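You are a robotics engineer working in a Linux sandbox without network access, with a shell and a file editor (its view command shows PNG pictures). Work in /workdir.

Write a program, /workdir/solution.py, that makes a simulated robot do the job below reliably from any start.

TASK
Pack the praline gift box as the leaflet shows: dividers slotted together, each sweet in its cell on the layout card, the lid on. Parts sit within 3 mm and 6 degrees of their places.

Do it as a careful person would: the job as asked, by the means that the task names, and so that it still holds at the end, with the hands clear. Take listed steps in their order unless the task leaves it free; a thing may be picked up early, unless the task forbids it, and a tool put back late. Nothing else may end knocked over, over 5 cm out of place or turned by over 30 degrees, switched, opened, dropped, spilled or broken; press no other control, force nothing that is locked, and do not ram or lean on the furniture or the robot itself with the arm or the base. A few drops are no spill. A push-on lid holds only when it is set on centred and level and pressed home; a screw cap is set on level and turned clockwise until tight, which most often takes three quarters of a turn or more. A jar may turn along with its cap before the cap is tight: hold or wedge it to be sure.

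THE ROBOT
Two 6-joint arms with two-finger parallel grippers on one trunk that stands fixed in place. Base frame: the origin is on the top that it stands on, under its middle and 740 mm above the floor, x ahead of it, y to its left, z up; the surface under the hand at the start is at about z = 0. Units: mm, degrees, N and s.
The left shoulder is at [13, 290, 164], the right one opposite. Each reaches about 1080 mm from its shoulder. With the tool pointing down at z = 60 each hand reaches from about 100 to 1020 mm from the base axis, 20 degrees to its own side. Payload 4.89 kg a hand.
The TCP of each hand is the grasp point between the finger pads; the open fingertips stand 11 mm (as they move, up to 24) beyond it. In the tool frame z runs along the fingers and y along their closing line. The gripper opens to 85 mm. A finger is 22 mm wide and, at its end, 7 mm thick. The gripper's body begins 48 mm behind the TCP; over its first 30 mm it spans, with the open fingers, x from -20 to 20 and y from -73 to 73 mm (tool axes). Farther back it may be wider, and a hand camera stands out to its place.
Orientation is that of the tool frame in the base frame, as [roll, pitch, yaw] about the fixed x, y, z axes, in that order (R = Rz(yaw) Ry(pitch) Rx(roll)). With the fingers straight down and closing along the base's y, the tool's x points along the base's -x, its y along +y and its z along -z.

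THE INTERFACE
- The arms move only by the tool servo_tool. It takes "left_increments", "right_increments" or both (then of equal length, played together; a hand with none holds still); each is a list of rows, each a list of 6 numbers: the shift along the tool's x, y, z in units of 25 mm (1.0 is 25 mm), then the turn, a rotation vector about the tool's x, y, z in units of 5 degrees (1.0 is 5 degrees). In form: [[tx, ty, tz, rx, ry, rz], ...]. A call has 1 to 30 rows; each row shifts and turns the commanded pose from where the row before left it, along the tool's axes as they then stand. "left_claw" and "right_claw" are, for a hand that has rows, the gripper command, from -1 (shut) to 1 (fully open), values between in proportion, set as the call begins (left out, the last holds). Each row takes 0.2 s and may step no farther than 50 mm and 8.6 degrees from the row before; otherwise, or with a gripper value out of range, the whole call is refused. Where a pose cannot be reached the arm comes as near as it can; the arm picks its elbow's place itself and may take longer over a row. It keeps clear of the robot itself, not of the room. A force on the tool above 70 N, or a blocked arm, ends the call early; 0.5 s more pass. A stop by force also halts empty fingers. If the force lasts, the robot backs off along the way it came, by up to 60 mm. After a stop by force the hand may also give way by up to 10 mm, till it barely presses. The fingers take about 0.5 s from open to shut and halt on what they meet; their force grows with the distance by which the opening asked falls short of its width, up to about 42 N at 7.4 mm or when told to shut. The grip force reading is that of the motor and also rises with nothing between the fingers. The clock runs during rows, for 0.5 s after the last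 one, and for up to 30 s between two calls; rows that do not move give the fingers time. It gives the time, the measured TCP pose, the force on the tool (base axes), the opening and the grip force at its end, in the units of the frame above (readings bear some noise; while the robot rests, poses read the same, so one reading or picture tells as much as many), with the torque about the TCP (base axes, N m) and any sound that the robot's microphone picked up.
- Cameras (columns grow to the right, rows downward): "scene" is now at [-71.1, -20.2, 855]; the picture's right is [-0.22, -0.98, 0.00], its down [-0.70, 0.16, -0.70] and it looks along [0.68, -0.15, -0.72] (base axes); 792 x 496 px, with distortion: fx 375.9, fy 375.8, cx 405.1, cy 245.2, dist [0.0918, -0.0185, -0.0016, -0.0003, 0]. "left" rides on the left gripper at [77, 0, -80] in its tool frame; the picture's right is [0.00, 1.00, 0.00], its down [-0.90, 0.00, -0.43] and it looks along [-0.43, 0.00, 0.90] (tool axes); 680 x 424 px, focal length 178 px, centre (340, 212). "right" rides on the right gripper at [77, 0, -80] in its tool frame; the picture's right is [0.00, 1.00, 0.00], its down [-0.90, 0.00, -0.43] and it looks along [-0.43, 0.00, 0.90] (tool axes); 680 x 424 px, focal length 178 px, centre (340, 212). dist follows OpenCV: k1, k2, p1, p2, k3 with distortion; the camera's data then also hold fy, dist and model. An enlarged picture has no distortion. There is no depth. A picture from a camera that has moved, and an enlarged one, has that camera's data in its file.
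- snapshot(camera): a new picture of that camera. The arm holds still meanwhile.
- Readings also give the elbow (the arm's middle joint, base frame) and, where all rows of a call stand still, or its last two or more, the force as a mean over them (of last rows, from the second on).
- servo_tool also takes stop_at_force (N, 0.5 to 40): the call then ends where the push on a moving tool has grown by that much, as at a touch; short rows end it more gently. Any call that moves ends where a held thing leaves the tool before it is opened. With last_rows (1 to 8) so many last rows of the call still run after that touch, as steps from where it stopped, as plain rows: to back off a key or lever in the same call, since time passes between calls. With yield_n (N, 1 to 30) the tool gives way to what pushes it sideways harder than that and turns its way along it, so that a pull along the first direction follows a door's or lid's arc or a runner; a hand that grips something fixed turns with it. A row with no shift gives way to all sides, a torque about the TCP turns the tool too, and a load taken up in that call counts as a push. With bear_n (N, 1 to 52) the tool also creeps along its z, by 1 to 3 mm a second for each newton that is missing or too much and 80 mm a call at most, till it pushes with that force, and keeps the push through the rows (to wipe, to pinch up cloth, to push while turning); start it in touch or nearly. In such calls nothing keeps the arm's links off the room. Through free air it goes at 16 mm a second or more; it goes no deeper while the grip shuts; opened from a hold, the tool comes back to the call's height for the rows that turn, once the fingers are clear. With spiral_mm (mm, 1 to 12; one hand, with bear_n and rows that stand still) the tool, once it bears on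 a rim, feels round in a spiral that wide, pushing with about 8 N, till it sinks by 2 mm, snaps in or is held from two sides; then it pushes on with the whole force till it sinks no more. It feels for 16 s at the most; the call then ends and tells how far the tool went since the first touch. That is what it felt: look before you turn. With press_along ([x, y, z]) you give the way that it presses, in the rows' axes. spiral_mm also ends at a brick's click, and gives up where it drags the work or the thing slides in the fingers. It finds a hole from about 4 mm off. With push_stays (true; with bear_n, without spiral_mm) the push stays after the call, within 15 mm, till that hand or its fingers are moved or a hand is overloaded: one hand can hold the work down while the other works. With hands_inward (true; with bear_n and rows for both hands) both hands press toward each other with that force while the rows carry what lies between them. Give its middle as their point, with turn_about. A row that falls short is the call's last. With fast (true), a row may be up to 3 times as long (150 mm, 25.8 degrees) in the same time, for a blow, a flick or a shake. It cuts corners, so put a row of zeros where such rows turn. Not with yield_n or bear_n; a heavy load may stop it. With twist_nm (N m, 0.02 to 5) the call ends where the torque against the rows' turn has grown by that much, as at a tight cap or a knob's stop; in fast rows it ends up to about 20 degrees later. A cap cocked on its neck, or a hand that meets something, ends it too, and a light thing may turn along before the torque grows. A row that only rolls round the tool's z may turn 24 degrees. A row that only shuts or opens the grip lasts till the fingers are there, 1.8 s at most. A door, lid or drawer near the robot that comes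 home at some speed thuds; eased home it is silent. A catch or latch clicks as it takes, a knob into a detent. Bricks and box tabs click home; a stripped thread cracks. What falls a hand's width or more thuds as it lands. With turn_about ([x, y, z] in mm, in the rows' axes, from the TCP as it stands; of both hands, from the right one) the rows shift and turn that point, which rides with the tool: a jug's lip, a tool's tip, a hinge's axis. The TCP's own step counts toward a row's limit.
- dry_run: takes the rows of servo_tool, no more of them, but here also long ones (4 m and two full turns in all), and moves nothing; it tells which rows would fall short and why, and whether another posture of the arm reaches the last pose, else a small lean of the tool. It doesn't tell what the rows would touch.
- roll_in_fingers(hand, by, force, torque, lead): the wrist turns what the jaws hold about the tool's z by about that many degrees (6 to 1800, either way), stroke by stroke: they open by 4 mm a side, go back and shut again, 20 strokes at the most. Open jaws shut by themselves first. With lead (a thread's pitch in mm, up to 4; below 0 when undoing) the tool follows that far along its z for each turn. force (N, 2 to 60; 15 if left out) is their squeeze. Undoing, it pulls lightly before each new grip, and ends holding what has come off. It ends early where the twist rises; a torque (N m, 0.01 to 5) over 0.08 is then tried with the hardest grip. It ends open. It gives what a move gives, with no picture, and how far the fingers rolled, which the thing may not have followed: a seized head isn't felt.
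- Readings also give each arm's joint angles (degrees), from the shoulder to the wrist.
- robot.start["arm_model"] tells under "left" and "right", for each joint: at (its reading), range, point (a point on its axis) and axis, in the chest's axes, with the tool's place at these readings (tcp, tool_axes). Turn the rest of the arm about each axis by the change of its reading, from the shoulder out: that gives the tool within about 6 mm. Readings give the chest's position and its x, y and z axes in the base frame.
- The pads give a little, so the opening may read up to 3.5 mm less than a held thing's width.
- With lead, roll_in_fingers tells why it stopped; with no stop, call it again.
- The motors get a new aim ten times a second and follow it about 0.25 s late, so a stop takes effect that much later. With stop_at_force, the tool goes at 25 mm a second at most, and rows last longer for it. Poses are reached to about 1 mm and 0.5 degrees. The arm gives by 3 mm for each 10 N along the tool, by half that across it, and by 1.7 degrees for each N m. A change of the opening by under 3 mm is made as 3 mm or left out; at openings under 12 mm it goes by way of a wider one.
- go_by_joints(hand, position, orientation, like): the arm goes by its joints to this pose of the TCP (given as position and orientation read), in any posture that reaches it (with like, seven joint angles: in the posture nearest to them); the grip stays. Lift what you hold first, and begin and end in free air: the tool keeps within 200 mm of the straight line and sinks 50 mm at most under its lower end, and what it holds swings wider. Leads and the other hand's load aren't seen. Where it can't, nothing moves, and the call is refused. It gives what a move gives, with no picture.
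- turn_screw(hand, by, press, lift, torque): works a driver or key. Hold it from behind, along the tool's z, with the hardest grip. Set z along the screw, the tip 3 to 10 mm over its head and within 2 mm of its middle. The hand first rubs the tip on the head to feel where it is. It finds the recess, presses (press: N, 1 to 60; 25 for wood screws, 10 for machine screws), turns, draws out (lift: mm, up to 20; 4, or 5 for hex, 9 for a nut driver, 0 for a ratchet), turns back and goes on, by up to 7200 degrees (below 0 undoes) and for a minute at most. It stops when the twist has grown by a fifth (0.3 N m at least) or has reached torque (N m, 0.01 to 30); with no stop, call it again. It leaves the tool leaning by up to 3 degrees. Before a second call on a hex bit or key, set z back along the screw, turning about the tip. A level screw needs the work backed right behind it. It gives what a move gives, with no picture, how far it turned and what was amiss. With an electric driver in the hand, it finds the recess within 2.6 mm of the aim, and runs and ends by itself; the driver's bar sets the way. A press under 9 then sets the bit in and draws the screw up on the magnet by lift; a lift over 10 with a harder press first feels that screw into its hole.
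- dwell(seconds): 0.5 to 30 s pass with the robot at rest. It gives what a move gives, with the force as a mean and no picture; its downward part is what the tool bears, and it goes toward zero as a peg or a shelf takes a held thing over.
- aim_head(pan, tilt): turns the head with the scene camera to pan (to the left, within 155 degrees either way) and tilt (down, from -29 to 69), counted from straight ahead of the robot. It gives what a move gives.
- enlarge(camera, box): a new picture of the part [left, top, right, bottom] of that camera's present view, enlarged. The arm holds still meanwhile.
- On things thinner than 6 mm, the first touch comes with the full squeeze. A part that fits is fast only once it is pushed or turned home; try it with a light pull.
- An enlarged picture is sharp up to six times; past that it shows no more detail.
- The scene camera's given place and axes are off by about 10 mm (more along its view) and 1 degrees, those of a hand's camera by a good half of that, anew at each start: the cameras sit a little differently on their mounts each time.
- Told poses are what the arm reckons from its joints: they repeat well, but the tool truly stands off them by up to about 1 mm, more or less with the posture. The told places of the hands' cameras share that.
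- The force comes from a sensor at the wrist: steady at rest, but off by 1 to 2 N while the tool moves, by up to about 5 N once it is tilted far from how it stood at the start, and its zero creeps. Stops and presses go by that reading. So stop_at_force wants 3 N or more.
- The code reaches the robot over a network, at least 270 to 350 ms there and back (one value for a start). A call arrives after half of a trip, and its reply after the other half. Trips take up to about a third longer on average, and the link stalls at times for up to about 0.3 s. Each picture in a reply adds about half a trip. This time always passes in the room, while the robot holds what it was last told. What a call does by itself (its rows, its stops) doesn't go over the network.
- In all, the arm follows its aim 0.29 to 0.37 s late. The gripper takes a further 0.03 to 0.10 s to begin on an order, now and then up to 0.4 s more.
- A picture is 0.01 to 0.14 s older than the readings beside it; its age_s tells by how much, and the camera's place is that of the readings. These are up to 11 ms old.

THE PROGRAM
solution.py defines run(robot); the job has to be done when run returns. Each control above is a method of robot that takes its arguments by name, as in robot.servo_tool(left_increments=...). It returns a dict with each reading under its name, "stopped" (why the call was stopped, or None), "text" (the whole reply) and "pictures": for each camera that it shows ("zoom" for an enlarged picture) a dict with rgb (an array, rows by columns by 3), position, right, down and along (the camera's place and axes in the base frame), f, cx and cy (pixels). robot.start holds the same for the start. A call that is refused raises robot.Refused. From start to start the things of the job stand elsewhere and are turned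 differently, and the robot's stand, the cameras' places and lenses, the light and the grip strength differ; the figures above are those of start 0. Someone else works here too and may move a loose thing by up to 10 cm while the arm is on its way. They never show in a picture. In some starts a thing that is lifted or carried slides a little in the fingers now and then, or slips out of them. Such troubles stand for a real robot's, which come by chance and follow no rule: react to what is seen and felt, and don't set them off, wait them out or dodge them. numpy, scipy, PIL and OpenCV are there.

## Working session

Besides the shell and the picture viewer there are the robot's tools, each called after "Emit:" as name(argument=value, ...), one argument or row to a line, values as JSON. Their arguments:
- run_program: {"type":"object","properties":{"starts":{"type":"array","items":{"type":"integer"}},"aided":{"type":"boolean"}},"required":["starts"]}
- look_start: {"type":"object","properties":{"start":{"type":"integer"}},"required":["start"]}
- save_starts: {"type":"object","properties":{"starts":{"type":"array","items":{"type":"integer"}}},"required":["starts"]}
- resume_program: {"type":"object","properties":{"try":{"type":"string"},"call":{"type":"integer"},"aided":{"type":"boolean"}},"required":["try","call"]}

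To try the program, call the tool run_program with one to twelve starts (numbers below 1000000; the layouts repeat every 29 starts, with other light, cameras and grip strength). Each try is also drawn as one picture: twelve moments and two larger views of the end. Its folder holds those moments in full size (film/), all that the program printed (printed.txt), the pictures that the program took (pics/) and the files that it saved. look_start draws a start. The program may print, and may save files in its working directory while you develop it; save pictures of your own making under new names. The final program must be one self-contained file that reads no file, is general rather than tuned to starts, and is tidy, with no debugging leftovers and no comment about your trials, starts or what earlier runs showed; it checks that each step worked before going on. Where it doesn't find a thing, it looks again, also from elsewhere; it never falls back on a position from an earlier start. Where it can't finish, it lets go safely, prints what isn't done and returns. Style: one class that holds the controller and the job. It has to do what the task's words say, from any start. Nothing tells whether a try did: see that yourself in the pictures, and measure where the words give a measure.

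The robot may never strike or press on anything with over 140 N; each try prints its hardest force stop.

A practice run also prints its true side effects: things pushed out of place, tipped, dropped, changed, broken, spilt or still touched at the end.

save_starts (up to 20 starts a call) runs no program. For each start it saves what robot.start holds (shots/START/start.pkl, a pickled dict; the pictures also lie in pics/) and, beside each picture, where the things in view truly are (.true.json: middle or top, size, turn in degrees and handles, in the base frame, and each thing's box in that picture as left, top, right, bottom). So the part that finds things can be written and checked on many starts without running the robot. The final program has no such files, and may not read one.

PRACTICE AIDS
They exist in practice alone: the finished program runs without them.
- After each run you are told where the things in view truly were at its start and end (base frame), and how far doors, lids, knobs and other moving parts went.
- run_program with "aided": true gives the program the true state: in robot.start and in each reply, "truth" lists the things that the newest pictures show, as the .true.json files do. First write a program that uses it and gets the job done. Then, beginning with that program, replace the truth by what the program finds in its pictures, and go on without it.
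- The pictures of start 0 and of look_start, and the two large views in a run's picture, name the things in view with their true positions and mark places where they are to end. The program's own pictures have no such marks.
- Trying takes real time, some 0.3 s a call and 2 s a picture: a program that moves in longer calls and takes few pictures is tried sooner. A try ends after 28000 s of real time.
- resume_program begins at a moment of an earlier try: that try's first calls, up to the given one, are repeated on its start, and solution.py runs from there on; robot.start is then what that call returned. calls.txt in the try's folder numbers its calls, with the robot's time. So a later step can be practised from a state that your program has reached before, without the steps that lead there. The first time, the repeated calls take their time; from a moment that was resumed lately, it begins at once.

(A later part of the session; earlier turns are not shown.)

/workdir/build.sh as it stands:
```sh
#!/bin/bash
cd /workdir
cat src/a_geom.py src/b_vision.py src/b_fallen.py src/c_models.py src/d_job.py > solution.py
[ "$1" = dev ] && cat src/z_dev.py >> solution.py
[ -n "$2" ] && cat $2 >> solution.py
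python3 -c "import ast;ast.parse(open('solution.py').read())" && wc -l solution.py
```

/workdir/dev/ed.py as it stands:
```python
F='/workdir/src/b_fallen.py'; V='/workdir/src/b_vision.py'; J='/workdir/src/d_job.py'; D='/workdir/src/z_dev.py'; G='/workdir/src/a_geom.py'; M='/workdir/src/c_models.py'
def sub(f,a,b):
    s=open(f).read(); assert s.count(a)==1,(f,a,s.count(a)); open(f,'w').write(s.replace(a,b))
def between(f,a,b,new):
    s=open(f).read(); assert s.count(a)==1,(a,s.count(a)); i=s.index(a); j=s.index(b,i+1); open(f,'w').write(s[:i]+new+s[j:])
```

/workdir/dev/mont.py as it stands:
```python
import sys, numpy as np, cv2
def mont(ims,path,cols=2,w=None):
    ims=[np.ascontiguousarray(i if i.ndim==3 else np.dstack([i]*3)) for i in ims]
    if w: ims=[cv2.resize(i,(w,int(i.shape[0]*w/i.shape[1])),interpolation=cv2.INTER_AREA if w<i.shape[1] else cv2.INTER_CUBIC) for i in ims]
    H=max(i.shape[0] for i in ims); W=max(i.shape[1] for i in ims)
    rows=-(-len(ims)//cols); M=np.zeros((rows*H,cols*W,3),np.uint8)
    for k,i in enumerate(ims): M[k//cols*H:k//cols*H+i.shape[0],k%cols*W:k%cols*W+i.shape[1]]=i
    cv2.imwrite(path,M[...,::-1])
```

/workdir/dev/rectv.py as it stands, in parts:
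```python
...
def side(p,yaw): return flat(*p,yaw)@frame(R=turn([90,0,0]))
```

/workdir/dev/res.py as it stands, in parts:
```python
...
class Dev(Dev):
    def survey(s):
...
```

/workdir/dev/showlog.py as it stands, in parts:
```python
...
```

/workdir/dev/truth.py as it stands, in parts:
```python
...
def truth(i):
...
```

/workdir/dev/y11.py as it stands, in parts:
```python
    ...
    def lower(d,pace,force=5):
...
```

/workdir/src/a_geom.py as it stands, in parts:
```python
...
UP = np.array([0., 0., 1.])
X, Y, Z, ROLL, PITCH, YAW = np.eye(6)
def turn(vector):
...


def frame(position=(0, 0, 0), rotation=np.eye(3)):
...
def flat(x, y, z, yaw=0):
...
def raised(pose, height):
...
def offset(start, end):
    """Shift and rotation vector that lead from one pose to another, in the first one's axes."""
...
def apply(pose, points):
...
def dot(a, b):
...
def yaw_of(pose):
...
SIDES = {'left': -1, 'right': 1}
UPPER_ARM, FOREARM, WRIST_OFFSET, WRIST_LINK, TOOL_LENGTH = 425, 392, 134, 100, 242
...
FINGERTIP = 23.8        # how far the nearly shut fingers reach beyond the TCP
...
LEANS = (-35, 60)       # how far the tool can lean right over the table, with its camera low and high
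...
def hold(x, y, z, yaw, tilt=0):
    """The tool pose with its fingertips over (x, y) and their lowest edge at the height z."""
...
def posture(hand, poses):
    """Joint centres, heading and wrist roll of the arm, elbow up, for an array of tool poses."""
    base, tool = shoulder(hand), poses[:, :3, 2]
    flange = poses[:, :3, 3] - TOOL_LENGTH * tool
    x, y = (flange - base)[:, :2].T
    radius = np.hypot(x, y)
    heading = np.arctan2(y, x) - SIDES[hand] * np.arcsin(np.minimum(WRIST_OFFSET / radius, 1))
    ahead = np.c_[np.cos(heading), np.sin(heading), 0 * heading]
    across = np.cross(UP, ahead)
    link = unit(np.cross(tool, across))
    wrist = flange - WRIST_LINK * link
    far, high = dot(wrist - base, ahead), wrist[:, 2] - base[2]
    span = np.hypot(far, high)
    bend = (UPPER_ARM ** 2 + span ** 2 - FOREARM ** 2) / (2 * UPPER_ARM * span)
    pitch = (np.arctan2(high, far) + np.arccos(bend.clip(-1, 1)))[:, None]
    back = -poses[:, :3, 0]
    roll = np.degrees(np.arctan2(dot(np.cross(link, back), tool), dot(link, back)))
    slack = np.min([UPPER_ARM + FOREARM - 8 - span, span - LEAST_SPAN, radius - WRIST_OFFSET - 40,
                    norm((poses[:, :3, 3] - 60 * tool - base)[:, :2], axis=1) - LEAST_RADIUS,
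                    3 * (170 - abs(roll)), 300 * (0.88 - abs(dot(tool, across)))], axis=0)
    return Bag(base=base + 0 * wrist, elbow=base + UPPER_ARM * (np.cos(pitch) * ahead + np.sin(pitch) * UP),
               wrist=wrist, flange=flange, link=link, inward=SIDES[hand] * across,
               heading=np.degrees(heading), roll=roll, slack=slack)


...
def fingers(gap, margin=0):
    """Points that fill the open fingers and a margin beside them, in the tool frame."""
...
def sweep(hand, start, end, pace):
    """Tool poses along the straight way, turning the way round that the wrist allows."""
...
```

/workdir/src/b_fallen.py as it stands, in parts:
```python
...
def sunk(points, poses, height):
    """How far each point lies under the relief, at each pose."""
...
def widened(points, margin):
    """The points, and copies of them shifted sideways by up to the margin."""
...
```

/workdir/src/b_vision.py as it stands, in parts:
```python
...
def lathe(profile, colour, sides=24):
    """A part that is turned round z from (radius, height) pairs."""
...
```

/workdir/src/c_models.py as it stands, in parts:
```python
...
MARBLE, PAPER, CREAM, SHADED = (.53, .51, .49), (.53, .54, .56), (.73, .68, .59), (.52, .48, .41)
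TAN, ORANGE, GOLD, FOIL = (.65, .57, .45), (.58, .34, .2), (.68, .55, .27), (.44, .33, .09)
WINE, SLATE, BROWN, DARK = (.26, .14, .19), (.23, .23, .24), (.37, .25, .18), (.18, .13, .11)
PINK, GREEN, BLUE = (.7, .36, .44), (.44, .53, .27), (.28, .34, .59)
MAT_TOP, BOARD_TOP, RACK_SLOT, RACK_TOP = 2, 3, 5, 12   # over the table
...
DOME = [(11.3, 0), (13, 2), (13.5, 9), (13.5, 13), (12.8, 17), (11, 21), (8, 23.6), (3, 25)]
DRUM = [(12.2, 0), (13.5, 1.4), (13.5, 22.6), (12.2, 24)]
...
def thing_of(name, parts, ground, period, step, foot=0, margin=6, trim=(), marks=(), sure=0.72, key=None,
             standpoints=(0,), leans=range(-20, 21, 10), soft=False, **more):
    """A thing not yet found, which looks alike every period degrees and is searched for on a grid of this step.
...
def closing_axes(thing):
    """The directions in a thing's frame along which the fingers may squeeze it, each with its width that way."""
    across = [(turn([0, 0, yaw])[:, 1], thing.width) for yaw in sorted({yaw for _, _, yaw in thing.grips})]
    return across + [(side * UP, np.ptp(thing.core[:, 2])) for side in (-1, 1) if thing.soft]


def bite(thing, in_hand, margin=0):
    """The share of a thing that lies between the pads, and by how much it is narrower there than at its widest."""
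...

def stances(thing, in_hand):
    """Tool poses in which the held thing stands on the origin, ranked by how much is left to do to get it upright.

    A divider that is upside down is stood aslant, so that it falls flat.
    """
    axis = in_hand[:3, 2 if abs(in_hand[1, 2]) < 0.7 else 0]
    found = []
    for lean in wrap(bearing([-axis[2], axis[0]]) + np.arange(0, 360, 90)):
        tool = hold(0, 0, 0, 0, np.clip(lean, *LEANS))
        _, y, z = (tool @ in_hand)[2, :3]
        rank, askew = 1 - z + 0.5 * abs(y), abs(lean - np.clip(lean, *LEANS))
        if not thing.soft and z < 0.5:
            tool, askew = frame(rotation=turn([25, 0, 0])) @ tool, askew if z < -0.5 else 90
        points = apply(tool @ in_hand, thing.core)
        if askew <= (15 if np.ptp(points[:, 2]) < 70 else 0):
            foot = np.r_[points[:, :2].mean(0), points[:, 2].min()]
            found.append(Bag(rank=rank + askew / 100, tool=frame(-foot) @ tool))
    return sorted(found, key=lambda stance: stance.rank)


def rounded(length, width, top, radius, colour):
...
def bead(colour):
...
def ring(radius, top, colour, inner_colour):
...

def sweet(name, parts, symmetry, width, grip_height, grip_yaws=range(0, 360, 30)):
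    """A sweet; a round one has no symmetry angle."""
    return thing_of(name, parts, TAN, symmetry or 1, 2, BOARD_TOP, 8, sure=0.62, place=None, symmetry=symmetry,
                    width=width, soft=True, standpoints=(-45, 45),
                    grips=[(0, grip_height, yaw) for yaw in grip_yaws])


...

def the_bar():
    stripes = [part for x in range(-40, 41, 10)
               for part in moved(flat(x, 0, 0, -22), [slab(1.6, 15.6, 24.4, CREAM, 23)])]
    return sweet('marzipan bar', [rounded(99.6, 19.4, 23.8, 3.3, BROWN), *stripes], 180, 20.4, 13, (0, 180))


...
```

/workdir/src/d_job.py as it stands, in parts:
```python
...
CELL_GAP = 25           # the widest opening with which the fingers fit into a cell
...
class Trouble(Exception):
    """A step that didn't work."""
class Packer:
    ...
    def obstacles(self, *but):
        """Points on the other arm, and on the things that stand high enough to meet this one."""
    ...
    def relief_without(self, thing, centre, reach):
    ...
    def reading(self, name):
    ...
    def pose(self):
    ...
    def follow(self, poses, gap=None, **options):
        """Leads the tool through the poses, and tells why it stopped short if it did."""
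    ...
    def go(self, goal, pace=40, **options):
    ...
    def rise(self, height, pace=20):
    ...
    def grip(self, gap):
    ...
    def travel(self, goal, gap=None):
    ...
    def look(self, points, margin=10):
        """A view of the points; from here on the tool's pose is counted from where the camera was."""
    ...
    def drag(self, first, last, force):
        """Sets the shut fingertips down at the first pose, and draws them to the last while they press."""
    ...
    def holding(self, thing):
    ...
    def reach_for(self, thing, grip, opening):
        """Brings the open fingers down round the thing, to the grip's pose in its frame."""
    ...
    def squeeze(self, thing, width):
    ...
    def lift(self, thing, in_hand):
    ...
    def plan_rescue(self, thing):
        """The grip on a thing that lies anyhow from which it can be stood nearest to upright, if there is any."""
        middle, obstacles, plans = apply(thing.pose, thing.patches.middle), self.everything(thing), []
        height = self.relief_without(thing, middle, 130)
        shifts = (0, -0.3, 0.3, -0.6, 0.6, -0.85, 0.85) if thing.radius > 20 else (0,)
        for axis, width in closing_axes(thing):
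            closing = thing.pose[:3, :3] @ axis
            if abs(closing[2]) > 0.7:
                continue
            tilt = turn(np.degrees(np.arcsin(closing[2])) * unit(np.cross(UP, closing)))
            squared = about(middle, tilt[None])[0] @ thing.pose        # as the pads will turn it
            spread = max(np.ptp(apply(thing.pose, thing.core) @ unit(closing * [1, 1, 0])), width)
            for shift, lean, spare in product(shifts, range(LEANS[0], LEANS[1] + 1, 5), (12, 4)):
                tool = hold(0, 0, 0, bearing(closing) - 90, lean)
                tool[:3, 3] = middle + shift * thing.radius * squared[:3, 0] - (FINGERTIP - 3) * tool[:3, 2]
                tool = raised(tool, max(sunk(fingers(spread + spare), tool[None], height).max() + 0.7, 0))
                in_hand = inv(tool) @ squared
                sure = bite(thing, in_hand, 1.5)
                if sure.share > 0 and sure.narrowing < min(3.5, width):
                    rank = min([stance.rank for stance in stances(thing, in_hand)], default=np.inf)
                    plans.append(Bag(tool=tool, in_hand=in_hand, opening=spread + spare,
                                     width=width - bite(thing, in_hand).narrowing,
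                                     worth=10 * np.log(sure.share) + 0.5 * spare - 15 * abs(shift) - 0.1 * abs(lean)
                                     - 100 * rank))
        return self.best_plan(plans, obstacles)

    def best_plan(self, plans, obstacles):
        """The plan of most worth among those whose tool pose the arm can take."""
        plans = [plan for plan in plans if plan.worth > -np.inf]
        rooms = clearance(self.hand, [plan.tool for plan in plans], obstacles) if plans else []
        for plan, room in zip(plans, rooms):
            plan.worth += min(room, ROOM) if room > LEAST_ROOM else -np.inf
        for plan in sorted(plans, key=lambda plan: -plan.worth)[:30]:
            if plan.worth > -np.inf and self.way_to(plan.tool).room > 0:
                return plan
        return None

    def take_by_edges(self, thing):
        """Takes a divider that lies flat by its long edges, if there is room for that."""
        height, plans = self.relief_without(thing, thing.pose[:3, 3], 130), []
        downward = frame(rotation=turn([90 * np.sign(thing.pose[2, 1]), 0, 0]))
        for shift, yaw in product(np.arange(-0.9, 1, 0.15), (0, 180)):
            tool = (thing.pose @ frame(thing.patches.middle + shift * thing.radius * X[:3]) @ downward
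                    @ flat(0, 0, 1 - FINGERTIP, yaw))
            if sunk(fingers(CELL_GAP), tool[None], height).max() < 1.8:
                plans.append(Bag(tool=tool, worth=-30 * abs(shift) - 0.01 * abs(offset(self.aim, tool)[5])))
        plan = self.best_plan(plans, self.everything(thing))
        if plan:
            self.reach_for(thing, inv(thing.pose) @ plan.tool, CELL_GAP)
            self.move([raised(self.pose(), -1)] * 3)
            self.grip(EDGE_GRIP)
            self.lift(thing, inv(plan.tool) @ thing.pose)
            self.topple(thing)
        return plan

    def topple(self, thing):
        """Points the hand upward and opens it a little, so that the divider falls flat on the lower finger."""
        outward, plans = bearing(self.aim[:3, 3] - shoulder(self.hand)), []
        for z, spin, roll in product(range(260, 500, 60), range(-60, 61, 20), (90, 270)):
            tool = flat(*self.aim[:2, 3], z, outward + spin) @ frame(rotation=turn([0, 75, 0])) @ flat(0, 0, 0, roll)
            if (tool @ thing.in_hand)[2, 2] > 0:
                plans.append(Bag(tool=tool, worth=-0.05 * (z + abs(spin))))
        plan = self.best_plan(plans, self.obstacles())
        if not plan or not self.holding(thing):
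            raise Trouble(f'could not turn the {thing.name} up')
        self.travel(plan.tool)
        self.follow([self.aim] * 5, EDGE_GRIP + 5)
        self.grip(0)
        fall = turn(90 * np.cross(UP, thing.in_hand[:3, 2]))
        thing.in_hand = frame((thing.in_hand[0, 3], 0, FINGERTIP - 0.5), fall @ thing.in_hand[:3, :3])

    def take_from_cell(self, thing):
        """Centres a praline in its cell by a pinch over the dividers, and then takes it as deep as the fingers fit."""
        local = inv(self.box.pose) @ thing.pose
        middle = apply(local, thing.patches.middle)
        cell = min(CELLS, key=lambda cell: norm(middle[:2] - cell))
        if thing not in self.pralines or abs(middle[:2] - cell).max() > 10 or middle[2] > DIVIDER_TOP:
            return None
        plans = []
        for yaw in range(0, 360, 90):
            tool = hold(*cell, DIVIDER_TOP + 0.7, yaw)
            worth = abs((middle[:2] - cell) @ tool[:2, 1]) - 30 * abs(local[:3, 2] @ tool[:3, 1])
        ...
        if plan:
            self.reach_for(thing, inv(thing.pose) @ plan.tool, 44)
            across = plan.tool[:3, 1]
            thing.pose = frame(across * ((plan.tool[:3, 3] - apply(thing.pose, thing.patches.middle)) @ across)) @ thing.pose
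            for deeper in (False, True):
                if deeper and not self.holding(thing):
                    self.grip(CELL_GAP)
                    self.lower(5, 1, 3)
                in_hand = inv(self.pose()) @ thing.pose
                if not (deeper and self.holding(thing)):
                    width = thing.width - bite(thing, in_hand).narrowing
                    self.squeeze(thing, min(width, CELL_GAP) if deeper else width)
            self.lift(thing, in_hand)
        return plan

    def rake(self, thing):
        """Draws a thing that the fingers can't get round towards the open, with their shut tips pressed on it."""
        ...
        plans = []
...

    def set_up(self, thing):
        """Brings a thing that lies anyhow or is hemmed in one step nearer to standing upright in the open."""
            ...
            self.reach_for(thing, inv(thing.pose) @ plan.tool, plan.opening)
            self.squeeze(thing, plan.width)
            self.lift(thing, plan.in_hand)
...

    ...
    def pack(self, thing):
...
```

```bash
cd /workdir/dev; cat > e1.py <<'EOF'
from ed import *
sub(G,"""    back = -poses[:, :3, 0]
    roll =""","""    elbow = base + UPPER_ARM * (np.cos(pitch) * ahead + np.sin(pitch) * UP)
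    nod = np.arctan2(dot(wrist - elbow, ahead), dot(wrist - elbow, UP)) + np.arctan2(dot(tool, ahead), -tool[:, 2])
    back = -poses[:, :3, 0]
    roll =""")
sub(G,"""3 * (170 - abs(roll)), 300 * (0.88 - abs(dot(tool, across)))], axis=0)
    return Bag(base=base + 0 * wrist, elbow=base + UPPER_ARM * (np.cos(pitch) * ahead + np.sin(pitch) * UP),
               wrist=wrist, flange=flange, link=link, inward=SIDES[hand] * across,
""","""3 * (170 - abs(roll)), 3 * (268 - np.degrees(nod)), 300 * (0.88 - abs(dot(tool, across)))], axis=0)
    return Bag(base=base + 0 * wrist, elbow=elbow, wrist=wrist, flange=flange, link=link, inward=SIDES[hand] * across,
""")
sub(J,"""        for z, spin, roll in product(range(260, 500, 60), range(-60, 61, 20), (90, 270)):
            tool = flat(*self.aim[:2, 3], z, outward + spin) @ frame(rotation=turn([0, 75, 0])) @ flat(0, 0, 0, roll)
            if (tool @ thing.in_hand)[2, 2] > 0:
                plans.append(Bag(tool=tool, worth=-0.05 * (z + abs(spin))))
""","""        for far, z, spin, roll in product((0, 100, 200, 300), range(260, 500, 60), range(-60, 61, 20), (90, 270)):
            tool = (flat(*self.aim[:2, 3], z, outward) @ flat(far, 0, 0, spin)
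                    @ frame(rotation=turn([0, 75, 0])) @ flat(0, 0, 0, roll))
            if (tool @ thing.in_hand)[2, 2] > 0:
                plans.append(Bag(tool=tool, worth=-0.05 * (far + z + abs(spin))))
""")
sub(M,"""        _, y, z = (tool @ in_hand)[2, :3]
        rank, askew = 1 - z + 0.5 * abs(y), abs(lean - np.clip(lean, *LEANS))
        if not thing.soft and z < 0.5:
            tool, askew = frame(rotation=turn([25, 0, 0])) @ tool, askew if z < -0.5 else 90
        points = apply(tool @ in_hand, thing.core)
        if askew <= (15 if np.ptp(points[:, 2]) < 70 else 0):
""","""        x, y, z = (tool @ in_hand)[2, :3]
        rank, askew = 1 - z + 0.5 * abs(y), abs(lean - np.clip(lean, *LEANS))
        if not thing.soft and z < -0.5:
            tool = frame(rotation=turn([25, 0, 0])) @ tool
        points = apply(tool @ in_hand, thing.core)
        if askew <= 15 and (abs(x) < 0.5 or thing.radius < 20 or thing.soft and askew == 0):
""")
sub(M,"for side in (-1, 1) if thing.soft]","for side in (-1, 1) if thing.soft and not thing.domed]")
between(M,"def sweet(name","def the_bar",'''def sweet(name, parts, symmetry=None, width=27, grip_yaws=range(0, 360, 30), domed=False):
    """A sweet; a round one has no symmetry angle."""
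    return thing_of(name, parts, TAN, symmetry or 1, 2, BOARD_TOP, 8, sure=0.62, place=None, symmetry=symmetry,
                    width=width, soft=True, domed=domed, standpoints=(-45, 45),
                    grips=[(0, 10 if domed else 13, yaw) for yaw in grip_yaws])


def the_pralines():
    return [sweet('raspberry praline', [lathe(DOME, PINK)], domed=True),
            sweet('pistachio praline', [lathe(DRUM, GREEN), *ring(7.7, 24.5, DARK, GREEN)]),
            sweet('blueberry praline', [lathe(DRUM, BLUE, 8), bead(CREAM)], 45, 27, np.arange(22.5, 360, 45)),
            sweet('dark praline', [lathe(DOME, DARK), *ring(8.9, 23.8, BROWN, DARK)], domed=True),
            sweet('foiled praline', [lathe(DOME, FOIL)], domed=True),
            sweet('white praline', [rounded(23, 23, 23.8, 2.7, CREAM), bead(DARK)], 90, 23, range(0, 360, 90))]


''')
sub(M,"180, 20.4, 13, (0, 180))","180, 20.4, (0, 180))")
sub(M,"""def stances(thing""",'''def pinched_width(thing, in_hand, width):
    """The width at which the pads meet a thing; off its widest that is unsure, and is taken on the narrow side."""
    narrowing = bite(thing, in_hand).narrowing
    return width - narrowing - min(narrowing, 1)


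def stances(thing''')
sub(J,"""                    plans.append(Bag(tool=tool, in_hand=in_hand, opening=spread + spare,
                                     width=width - bite(thing, in_hand).narrowing,
                                     worth=10 * np.log(sure.share) + 0.5 * spare - 15 * abs(shift) - 0.1 * abs(lean)
                                     - 100 * rank))
""","""                    worth = 10 * np.log(sure.share) + 0.5 * spare - 15 * abs(shift) - 0.1 * abs(lean) - 100 * rank
                    plans.append(Bag(tool=tool, in_hand=in_hand, opening=spread + spare, width=width, worth=worth))
""")
sub(J,"self.squeeze(thing, plan.width)","self.squeeze(thing, pinched_width(thing, plan.in_hand, plan.width))")
between(J,"            self.reach_for(thing, inv(thing.pose) @ plan.tool, 44)","        return plan\n\n    def rake",'''            self.reach_for(thing, inv(thing.pose) @ plan.tool, 44)
            astray = (plan.tool[:3, 3] - apply(thing.pose, thing.patches.middle)) @ plan.tool[:3, 1]
            thing.pose = frame(astray * plan.tool[:3, 1]) @ thing.pose
            in_hand = inv(self.pose()) @ thing.pose
            self.squeeze(thing, pinched_width(thing, in_hand, thing.width))
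            if not self.holding(thing):
                self.grip(CELL_GAP)
                self.lower(5, 1, 3)
                in_hand = inv(self.pose()) @ thing.pose
                self.squeeze(thing, min(pinched_width(thing, in_hand, thing.width), CELL_GAP))
            self.lift(thing, in_hand)
''')
EOF
python3 e1.py; cd ..; cat dev/pinch.py | head -40; cat dev/y11.py | head -40
```

```text
class Dev(Dev):
    def run(s):
        s.survey()
        for t in s.to_pack[:-1]: s.pack(t)
        s.check_contents(); s.cur = ''
        print('packed at', s.robot.n, len(s.log))
        for t in [*s.pralines, s.bar]:
            try:
                s.say('=====', t.name); s.cur = t.name; s.locate(t)
                tip = s.box.pose[2, 3] + DIVIDER_TOP + 0.7
                yaw = yaw_of(t.pose) + (22.5 if t.symmetry == 45 else 0); yaw = yaw_of(s.aim) + wrap(yaw - yaw_of(s.aim), t.symmetry or 1e-3)
                T = hold(*t.pose[:2, 3], tip, yaw); w = 22.2 if t.name[:4] in ('rasp', 'dark', 'foil') else t.width
                s.travel(raised(T, 25), t.width + 8); s.look(s.points([t])); s.settle(raised(T, 8), (1, .4, .4, 9, 9, 1)); d = s.lower(s.pose()[2, 3] - T[2, 3], 2)
                s.grip(w - 4.2); a = (s.reading('finger_gap'), s.reading('grip_force'), round(s.pose()[2, 3] - T[2, 3], 1))
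                r = s.follow(sweep(s.hand, s.aim, raised(s.aim, 8), 4)); s.look(s.points([t]))
                b = (s.reading('finger_gap'), s.reading('grip_force'), s.truth[t.name][0]['foot_top_z'], s.truth[t.name][0]['tilt'], r)
                s.lower(8, 2); s.release(t.width + 5); print(t.name, w, a, b)
            except Trouble as e: print(t.name, e)
from off import *
import time
O={}
for f in glob.glob('flips_close_*.pkl'): O.update(pickle.load(open(f,'rb')))
def mock(p,out):
    def follow(poses,gap=None,**k):
        p.aim=poses[-1]
        if gap is not None: p.state[p.hand+'_finger_gap']=gap
    p.follow=follow; p.look=lambda *a:None; p.measure=lambda *a:True; p.holding=lambda t:True
    def lower(d,pace,force=5):
        if p.held: d=min(d,p.underside(p.aim)-p.rest_z)
        p.aim=raised(p.aim,-d); return d
    p.lower=lower
    lean=lambda T:f"{bearing([-T[2,2],T[2,0]]):.0f}"
    for n in ('take_by_edges','take_from_cell','rake','topple'):
        def w(th,f=getattr(p,n),n=n): out.append(n.split('_')[-1]); return f(th)
        setattr(p,n,w)
    def pr(th,f=p.plan_rescue):
        r=f(th); out.append(f"L{lean(r.tool)} o{r.opening:.0f} w{r.width:.0f} b{bite(th,r.in_hand).share:.2f}" if r else 'nogrip'); return r
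    def rp(th,f=p.resting_place):
        T=f(th); p.rest_z=p.underside(T)-6 if T is not None else 0
        out.append('norest' if T is None else f"->L{lean(T)} s{slant(T@th.in_hand):.0f} z{p.rest_z-p.table:.0f};"); return T
    def dr(a,b,F): out.append(str((b-a)[:2,3].round()))
    p.plan_rescue=pr; p.resting_place=rp; p.drag=dr
def go(name,p,th):
    out=[]; mock(p,out); t0=time.time()
    try:
        for k in range(4):
            g=p.best_grip(th)
            if g.clear and slant(th.pose)<UPRIGHT: out.append('OK'); break
            p.set_up(th)
            if not th.soft and slant(th.pose)>140: th.pose=flat(*th.pose[:2,3],p.rest_z+1,yaw_of(th.pose))@frame(rotation=turn([90,0,0]))
    except Trouble as e: out.append('TROUBLE '+str(e)[:24])
    print(name,*out,f'{time.time()-t0:.0f}s',flush=True)
if __name__=='__main__':
  for r in sys.argv[1].split(','):
    run='047_start'+r; L=load(run); groups={}
    for i,l in enumerate(L):
        if l['tag']=='close': groups.setdefault(l['idx'],[]).append(i)
    for idx,ks in groups.items():
```

```bash
cd /workdir/dev; python3 mkres.py 049_start60 78; python3 showlog.py 049_start60 74,76,78,79 2; grep -n -E "^\[14[2-9] " ../runs/049_start60/trace.txt | cut -c1-200; sed -n 144,150p ../runs/049_start60/calls.txt | cut -c1-300
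```

```text
resume call 142 packed 1 held None
[(424, 680), (424, 680), (424, 680), (424, 680)]
100:[142 #78] anyhow 4 12 1.12 [ 765. -217.   14.]
101:[142 #78] NOTE found [-16.   1.  13.] slant 91 (true 91 off 0.4)
102:[142 #78] IN PLACE long divider False [-17.5  14.8   9.1   1.2]
103:[142 #78] NOTE edges
104:[144 #79] NOTE drag [ 9. 16.]
105:[146 #79] lower 11 -> 6.3 [-0.5, -0.6, 0.1]
144 282.1 s enlarge
145 283.5 s servo_tool
146 286.0 s servo_tool
147 288.5 s servo_tool
148 290.0 s servo_tool
149 292.2 s servo_tool
150 292.6 s enlarge
```

View /workdir/dev/a.png

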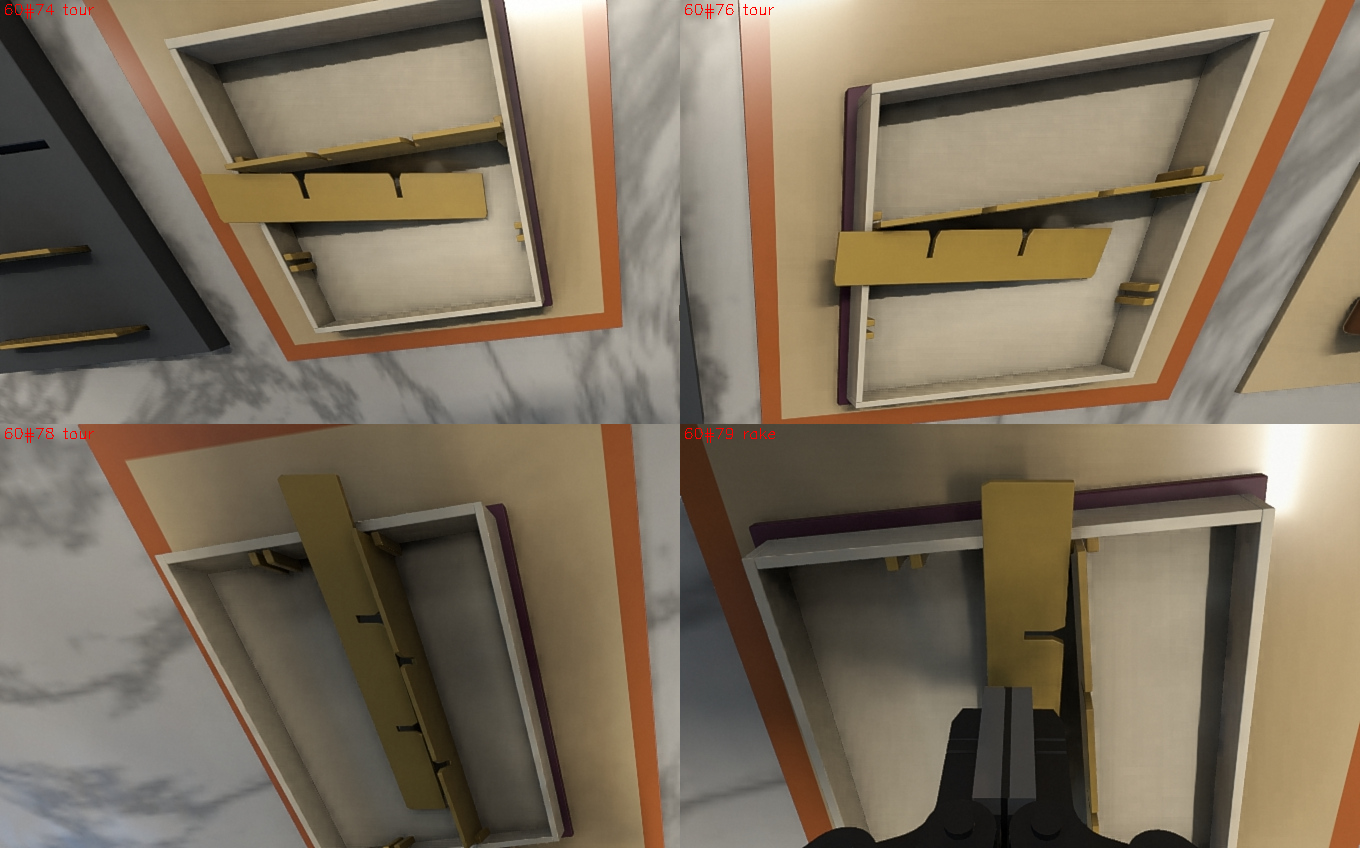

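```bash
cd /workdir/dev; cat > x1.py <<'EOF'

class Dev(Dev):
    def run(s):
        s.survey(); t = s.dividers[1]
        def true():
            s.look(s.points([s.box]))
            c = min(s.truth['long divider'], key=lambda q: -q['tilt']); return apply(inv(s.box.pose), c['centre']).round(1), c['yaw']
        B = s.box.pose
        for force, pace, lean, d in ((3, 5, 0, -8), (3, 1.5, 0, -8), (8, 1.5, 0, -8), (8, 5, 0, 8), (4, 2, 25, -8), (8, 2, 25, 8), (0, 2, 0, -8)):
            c, y0 = true()
            tool = hold(*apply(B, c)[:2], apply(B, c)[2] + 1, yaw_of(s.aim), lean)
            s.travel(raised(tool, 15), 0); c, y0 = true()
            s.go(raised(tool, 7), 10); s.lower(11, 1, 3); p0 = s.pose(); f0 = s.reading('force')
            shift = frame(B[:3, 1] * d)
            if force:
                r = s.follow([s.aim] * 3 + sweep(s.hand, s.aim, shift @ s.aim, pace), bear_n=force, press_along=(-s.aim[2, :3]).tolist())
            else:
                s.go(raised(s.aim, -2)); r = s.follow(sweep(s.hand, s.aim, shift @ s.aim, pace))
            p1, f1, text = s.pose(), s.reading('force'), s.state['text']
            s.aim = s.pose(); s.rise(30, 10); c1, y1 = true()
            print(force, pace, lean, d, r, 'tool', (inv(B) @ (p1 - p0))[:3, 3].round(1), f0, f1, 'thing', c1 - c, round(y1 - y0, 1), 'at', c1)
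        print(text)
EOF
cat res.py x1.py > res2.py; cd ..; ./build.sh dev dev/res2.py
```

```text
1933 solution.py
```

Emit:
resume_program(
  try="049_start60",
  call=142,
  aided=true,
)

```text
start 60: the program ran to its end; ended at 355 s after 60 calls; force stops 0; side effects: none; picture: runs/050_start60/film.png
truly, at the start (base frame, mm): gift box middle [765.0, -201.0, 11.0], turned 91.0 degrees; long divider middle [728.0, -415.0, 15.0], turned 90.0 degrees; short divider middle [816.0, -415.0, 15.0], turned 90.0 degrees; long divider middle [684.0, -415.0, 15.0], turned 90.0 degrees; short divider middle [772.0, -415.0, 15.0], turned 90.0 degrees; dark praline middle [690.0, 24.0, 16.0], turned 88.0 degrees; white praline middle [734.0, -18.0, 15.0], turned 97.0 degrees; raspberry praline middle [761.0, 76.0, 16.0], turned 97.0 degrees; pistachio praline middle [809.0, 103.0, 15.0], turned 90.0 degrees; foiled praline middle [692.0, -29.0, 16.0], turned 90.0 degrees; blueberry praline middle [759.0, 27.0, 15.0], turned 84.0 degrees; marzipan bar middle [809.0, 23.0, 15.0], turned 93.0 degrees; ribboned lid middle [743.0, -599.0, 26.0], turned 81.0 degrees; layout card middle [559.0, -468.0, 89.0], turned 103.0 degrees; praline leaflet middle [490.0, -60.0, 133.0], turned 93.0 degrees
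truly, at the end (base frame, mm): gift box middle [767.0, -201.0, 11.0], turned 91.0 degrees; long divider middle [768.0, -219.0, 15.0], turned 85.0 degrees; short divider middle [816.0, -415.0, 15.0], turned 90.0 degrees; long divider middle [749.0, -201.0, 16.0], turned 91.0 degrees; short divider middle [772.0, -415.0, 15.0], turned 90.0 degrees; dark praline middle [690.0, 24.0, 16.0], turned 88.0 degrees; white praline middle [734.0, -18.0, 15.0], turned 97.0 degrees; raspberry praline middle [761.0, 76.0, 16.0], turned 97.0 degrees; pistachio praline middle [809.0, 103.0, 15.0], turned 90.0 degrees; foiled praline middle [692.0, -29.0, 16.0], turned 90.0 degrees; blueberry praline middle [759.0, 27.0, 15.0], turned 84.0 degrees; marzipan bar middle [809.0, 23.0, 15.0], turned 93.0 degrees; ribboned lid middle [743.0, -599.0, 26.0], turned 81.0 degrees; praline leaflet middle [490.0, -60.0, 133.0], turned 93.0 degrees; layout card middle [559.0, -468.0, 89.0], turned 103.0 degrees
3 5 0 -8 None tool [ 0.2 -7.5 -0.1] [-0.2, -0.4, 0.8] [-2.9, 0.5, 3.8] thing [-1. -1.  0.] 0.0 at [-17.2  -0.5  13. ]
3 1.5 0 -8 None tool [ 0.1 -8.3  0. ] [0.1, 0.1, 0.2] [-1.2, -0.7, 2.7] thing [ 0. -1.  0.] -1.0 at [-17.2  -1.5  13. ]
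8 1.5 0 -8 None tool [ 0.7 -7.5 -0.4] [-0.3, 0.0, 0.3] [-4.4, 0.1, 8.0] thing [-0.1 -4.   0. ] 1.0 at [-17.3  -5.5  13. ]
8 5 0 8 None tool [-0.3  5.6 -0.8] [0.0, -0.2, 0.4] [4.8, 0.7, 7.8] thing [0.1 3.  0. ] 0.0 at [-17.2  -2.5  13. ]
4 2 25 -8 None tool [ 0.5 -7.5 -0.1] [0.6, 0.1, 1.6] [-2.2, -0.3, 5.9] thing [ 0. -2.  0.] 0.0 at [-17.2  -4.5  13. ]
8 2 25 8 None tool [-0.2  6.1 -0.2] [0.2, -0.2, 2.1] [3.9, 0.3, 7.2] thing [-1.  3.  0.] 0.0 at [-18.2  -1.5  13. ]
0 2 0 -8 None tool [ 0.5 -6.7 -0.3] [0.1, -0.6, 0.7] [-2.6, -0.2, 4.3] thing [ 0. -1.  0.] 0.0 at [-18.2  -2.5  13. ]
clock: 352.9
left_position: [420.1, 560.2, 423.9]
left_orientation: [180.0, 0.0, 180.0]
left_force: [-0.3, 0.2, 0.7]
left_torque: [-0.06, -0.05, -0.01]
left_finger_gap: 85.2
left_grip_force: 0.0
left_joint angles: [-41.6, -16.1, 0.0, 92.4, 76.2, 90.0, -41.6]
left_elbow: [-24.0, 336.1, 571.9]
right_position: [773.6, -218.1, 42.0]
right_orientation: [179.9, -0.1, -96.2]
right_force: [-2.6, -0.2, 4.3]
right_torque: [0.02, -0.03, -0.06]
right_finger_gap: 0.0
right_grip_force: 28.4
right_joint angles: [5.4, 42.7, 0.0, 76.7, 119.2, 90.1, -78.4]
right_elbow: [345.8, -386.1, 476.1]
right joints allow a turn about the tool's z of: [250.0, -90.0]
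chest position: [0.1, -0.1, 163.9]
chest axes: [[1.0, 0.0, 0.0001], [0.0, 1.0, 0.0], [-0.0001, 0.0, 1.0]]
calls 59 pics 22 cpu 2 wall 94
```

```bash
cd /workdir/dev; cat > e1.py <<'EOF'
from ed import *
sub(J,"""        for shift, yaw in product(np.arange(-0.9, 1, 0.15), (0, 180)):
            tool = (thing.pose @ frame(thing.patches.middle + shift * thing.radius * X[:3]) @ downward
                    @ flat(0, 0, 1 - FINGERTIP, yaw))
            if sunk(fingers(CELL_GAP), tool[None], height).max() < 1.8:
                plans.append(Bag(tool=tool, worth=-30 * abs(shift) - 0.01 * abs(offset(self.aim, tool)[5])))
""","""        for shift, aside, yaw in product(np.linspace(-1, 1, 15), (0, -1.2, 1.2), (0, 180)):
            tool = (thing.pose @ frame(thing.patches.middle + (shift * thing.radius, 0, aside)) @ downward
                    @ flat(0, 0, 1 - FINGERTIP, yaw))
            if sunk(fingers(CELL_GAP), tool[None], height).max() < 1.8:
                worth = -30 * abs(shift) - 8 * abs(aside) - 0.01 * abs(offset(self.aim, tool)[5])
                plans.append(Bag(tool=tool, worth=worth))
""")
between(J,"    def rake(self, thing):","    def set_up(self",'''    def way_out(self, thing, height):
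        """The shift that brings a thing onto the most even ground without its running into anything."""
        points, best = apply(thing.pose, thing.core[:300]), Bag(cost=np.inf)
        points[:, 2] = np.maximum(points[:, 2], height(points)) + 2.5
        for heading in yaw_of(self.box.pose) + np.arange(0, 360, 30):
            shifts = np.array([frame(turn([0, 0, heading]) @ [far, 0, 0]) for far in range(6, 46, 3)])
            blocked = np.maximum.accumulate((sunk(points, shifts, height) > 0).mean(1) > 0.01)
            ground = sunk(widened(points * [1, 1, 0], 14), shifts, height)
            uneven = (abs(ground - np.median(ground, axis=1)[:, None]) > 1.5).mean(1)
            costs = uneven + blocked + 0.001 * np.arange(len(shifts))
            if costs.min() < best.cost:
                best = Bag(cost=costs.min(), shift=shifts[costs.argmin(), :3, 3])
        return best.shift

    def rake(self, thing):
        """Draws a thing that the fingers can't get round towards the open; it follows their shut tips half way."""
        middle, points = apply(thing.pose, thing.patches.middle), apply(thing.pose, thing.core[:300])
        height, plans = self.relief_without(thing, middle, 150), []
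        shift = self.way_out(thing, height)
        for spot, yaw in product(points[:100], yaw_of(thing.pose) + np.arange(0, 360, 90)):
            under = norm(points[:, :2] - spot[:2], axis=1) < 6
            tool, strokes = hold(*spot[:2], points[under, 2].max(), yaw), np.linspace(0, min(2, 36 / norm(shift)), 7)
            clear = sunk(fingers(0), np.array([frame(k * shift) @ tool for k in strokes]), height).max(1) < 0
            stroke = strokes[np.cumprod(clear).sum() - 1] * shift
            if clear[:3].all():
                worth = norm(stroke) - norm((spot + stroke / 4 - middle)[:2]) - 0.01 * abs(offset(self.aim, tool)[5])
                plans.append(Bag(tool=tool, stroke=stroke, worth=worth))
        plan = self.best_plan(plans, self.obstacles())
        if not plan:
            raise Trouble(f'could not get at the {thing.name}')
        self.travel(raised(plan.tool, 12), 0)
        self.look(self.points([thing]))
        self.drag(plan.tool, frame(plan.stroke) @ plan.tool, 6 if thing.soft else 9)
        thing.pose = frame(plan.stroke / 2) @ thing.pose

''')
EOF
python3 e1.py; tail -3 ../runs/049_start61/printed.txt; ls ../runs/049_start61; grep -h "gap 19" ../runs/049_start6*/trace.txt
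```

```text
FAILED the long divider would not go into its place
Gave up: the long divider would not go into its place. Not packed: long divider, long divider, short divider, short divider, dark praline, white praline, raspberry praline, pistachio praline, foiled praline, blueberry praline, marzipan bar, lid.
calls 363 pics 138 cpu 127 wall 827
calls.txt
film
film.png
log.pkl
pics
printed.txt
solution.py
trace.txt
[329 #151] gap 19 -> 19.2 0.4
[354 #160] gap 19 -> 19.9 2.2
[105 #58] gap 19 -> 19.9 0.6
[130 #67] gap 19 -> 19.9 2.4
[161 #76] gap 19 -> 19.9 24.3
[190 #84] gap 19 -> 19.9 1.8
[218 #93] gap 19 -> 19.9 2.9
[245 #100] gap 19 -> 19.7 1.7
[276 #109] gap 19 -> 19.7 1.9
[246 #99] gap 19.2 -> 19.7 0.5
[272 #108] gap 19.5 -> 19.7 0.9
```

```bash
cd /workdir/dev; cat > x1.py <<'EOF'

EDGE_GRIP = 15
class Dev(Dev):
    def run(s):
        s.survey(); t = s.dividers[1]
        T = s.take_by_edges; n = [0]
        def te(th):
            n[0] += 1
            return T(th) if n[0] > 1 else None
        s.take_by_edges = te
        t.fallen = True
        s.pack(t)
EOF
cat res.py x1.py > res2.py; cd ..; sed -i 's/self.follow(\[self.aim\] \* 5, EDGE_GRIP + 5)/self.follow([self.aim] * 5, CELL_GAP - 1)/' src/d_job.py; ./build.sh dev dev/res2.py
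```

```text
1931 solution.py
```

Emit:
resume_program(
  try="049_start60",
  call=142,
  aided=true,
)

```text
start 60: the program ran to its end; ended at 534 s after 129 calls; force stops 0; side effects: none; picture: runs/051_start60/film.png
truly, at the start (base frame, mm): gift box middle [765.0, -201.0, 11.0], turned 91.0 degrees; long divider middle [728.0, -415.0, 15.0], turned 90.0 degrees; short divider middle [816.0, -415.0, 15.0], turned 90.0 degrees; long divider middle [684.0, -415.0, 15.0], turned 90.0 degrees; short divider middle [772.0, -415.0, 15.0], turned 90.0 degrees; dark praline middle [690.0, 24.0, 16.0], turned 88.0 degrees; white praline middle [734.0, -18.0, 15.0], turned 97.0 degrees; raspberry praline middle [761.0, 76.0, 16.0], turned 97.0 degrees; pistachio praline middle [809.0, 103.0, 15.0], turned 90.0 degrees; foiled praline middle [692.0, -29.0, 16.0], turned 90.0 degrees; blueberry praline middle [759.0, 27.0, 15.0], turned 84.0 degrees; marzipan bar middle [809.0, 23.0, 15.0], turned 93.0 degrees; ribboned lid middle [743.0, -599.0, 26.0], turned 81.0 degrees; layout card middle [559.0, -468.0, 89.0], turned 103.0 degrees; praline leaflet middle [490.0, -60.0, 133.0], turned 93.0 degrees
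truly, at the end (base frame, mm): gift box middle [766.0, -200.0, 11.0], turned 91.0 degrees; long divider middle [790.0, -200.0, 16.0], turned 91.0 degrees; short divider middle [816.0, -415.0, 15.0], turned 90.0 degrees; long divider middle [748.0, -200.0, 16.0], turned 91.0 degrees; short divider middle [772.0, -415.0, 15.0], turned 90.0 degrees; dark praline middle [690.0, 24.0, 16.0], turned 88.0 degrees; white praline middle [734.0, -18.0, 15.0], turned 97.0 degrees; raspberry praline middle [761.0, 76.0, 16.0], turned 97.0 degrees; pistachio praline middle [809.0, 103.0, 15.0], turned 90.0 degrees; foiled praline middle [692.0, -29.0, 16.0], turned 90.0 degrees; blueberry praline middle [759.0, 27.0, 15.0], turned 84.0 degrees; marzipan bar middle [809.0, 23.0, 15.0], turned 93.0 degrees; ribboned lid middle [743.0, -599.0, 26.0], turned 81.0 degrees; layout card middle [559.0, -468.0, 89.0], turned 103.0 degrees; praline leaflet middle [490.0, -60.0, 133.0], turned 93.0 degrees
Trying again: the fingers missed the long divider.
calls 128 pics 42 cpu 36 wall 254
```

```bash
cd /workdir; python3 dev/sum.py 051 1
```

```text
051_start60 
  longD: found [-16. 1. 13.] slant 90 (true 91 off 0.2)@19#9 NOT#9[-17.4 14.6 9.1 1.2] drag [17. 31.]@21#10 jam@23(11>5.5) found [-15. -1. 13.] slant 90 (true 91 off 0.4)@41#18 NOT#18[-15.8 13.4 9. 1.1] edges@41#18 LETGO@47#19(the fingers missed the longD) found [-37. -26. 19.] slant 91 (true 90 off 0.4)@66#27 edges@66#27 23.4N rest [-104. -13. 16.] slant 0 lean 0@78#28 jam@80(16.2>10.2) found [-105. -13. 10.] slant 0 (true 0 off 0.3)@99#36 ok[-0.3 0.4 -0.1 0.1]
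```

```bash
cd /workdir/dev; python3 showlog.py 051_start60 10,17,19,26 2; grep -E "^\[(2[1-9]|4[1-9]|7[0-9]) " ../runs/051_start60/trace.txt | cut -c1-200
```

```text
[(424, 680), (424, 680), (424, 680), (424, 680)]
[21 #10] NOTE drag [17. 31.]
[23 #10] lower 11 -> 5.5 [-0.2, -0.4, 0.7]
[41 #18] anyhow 4 12 1.12 [ 766. -215.   14.]
[41 #18] NOTE found [-15.  -1.  13.] slant 90 (true 91 off 0.4)
[41 #18] IN PLACE long divider False [-15.8  13.4   9.    1.1]
[41 #18] NOTE edges
[45 #19] lower 9.1 -> 8.5 [0.0, 0.1, 0.5]
[47 #19] LET GO <run_path>.Trouble: the fingers missed the long divider
[71 #28] lower 8.9 -> 8.8 [0.1, -0.2, -0.1]
[73 #28] gap 15 -> 19.9 23.4
[78 #28] gap 0 -> 1.9 32.8
[78 #28] NOTE rest [-104.  -13.   16.] slant 0 lean 0
```

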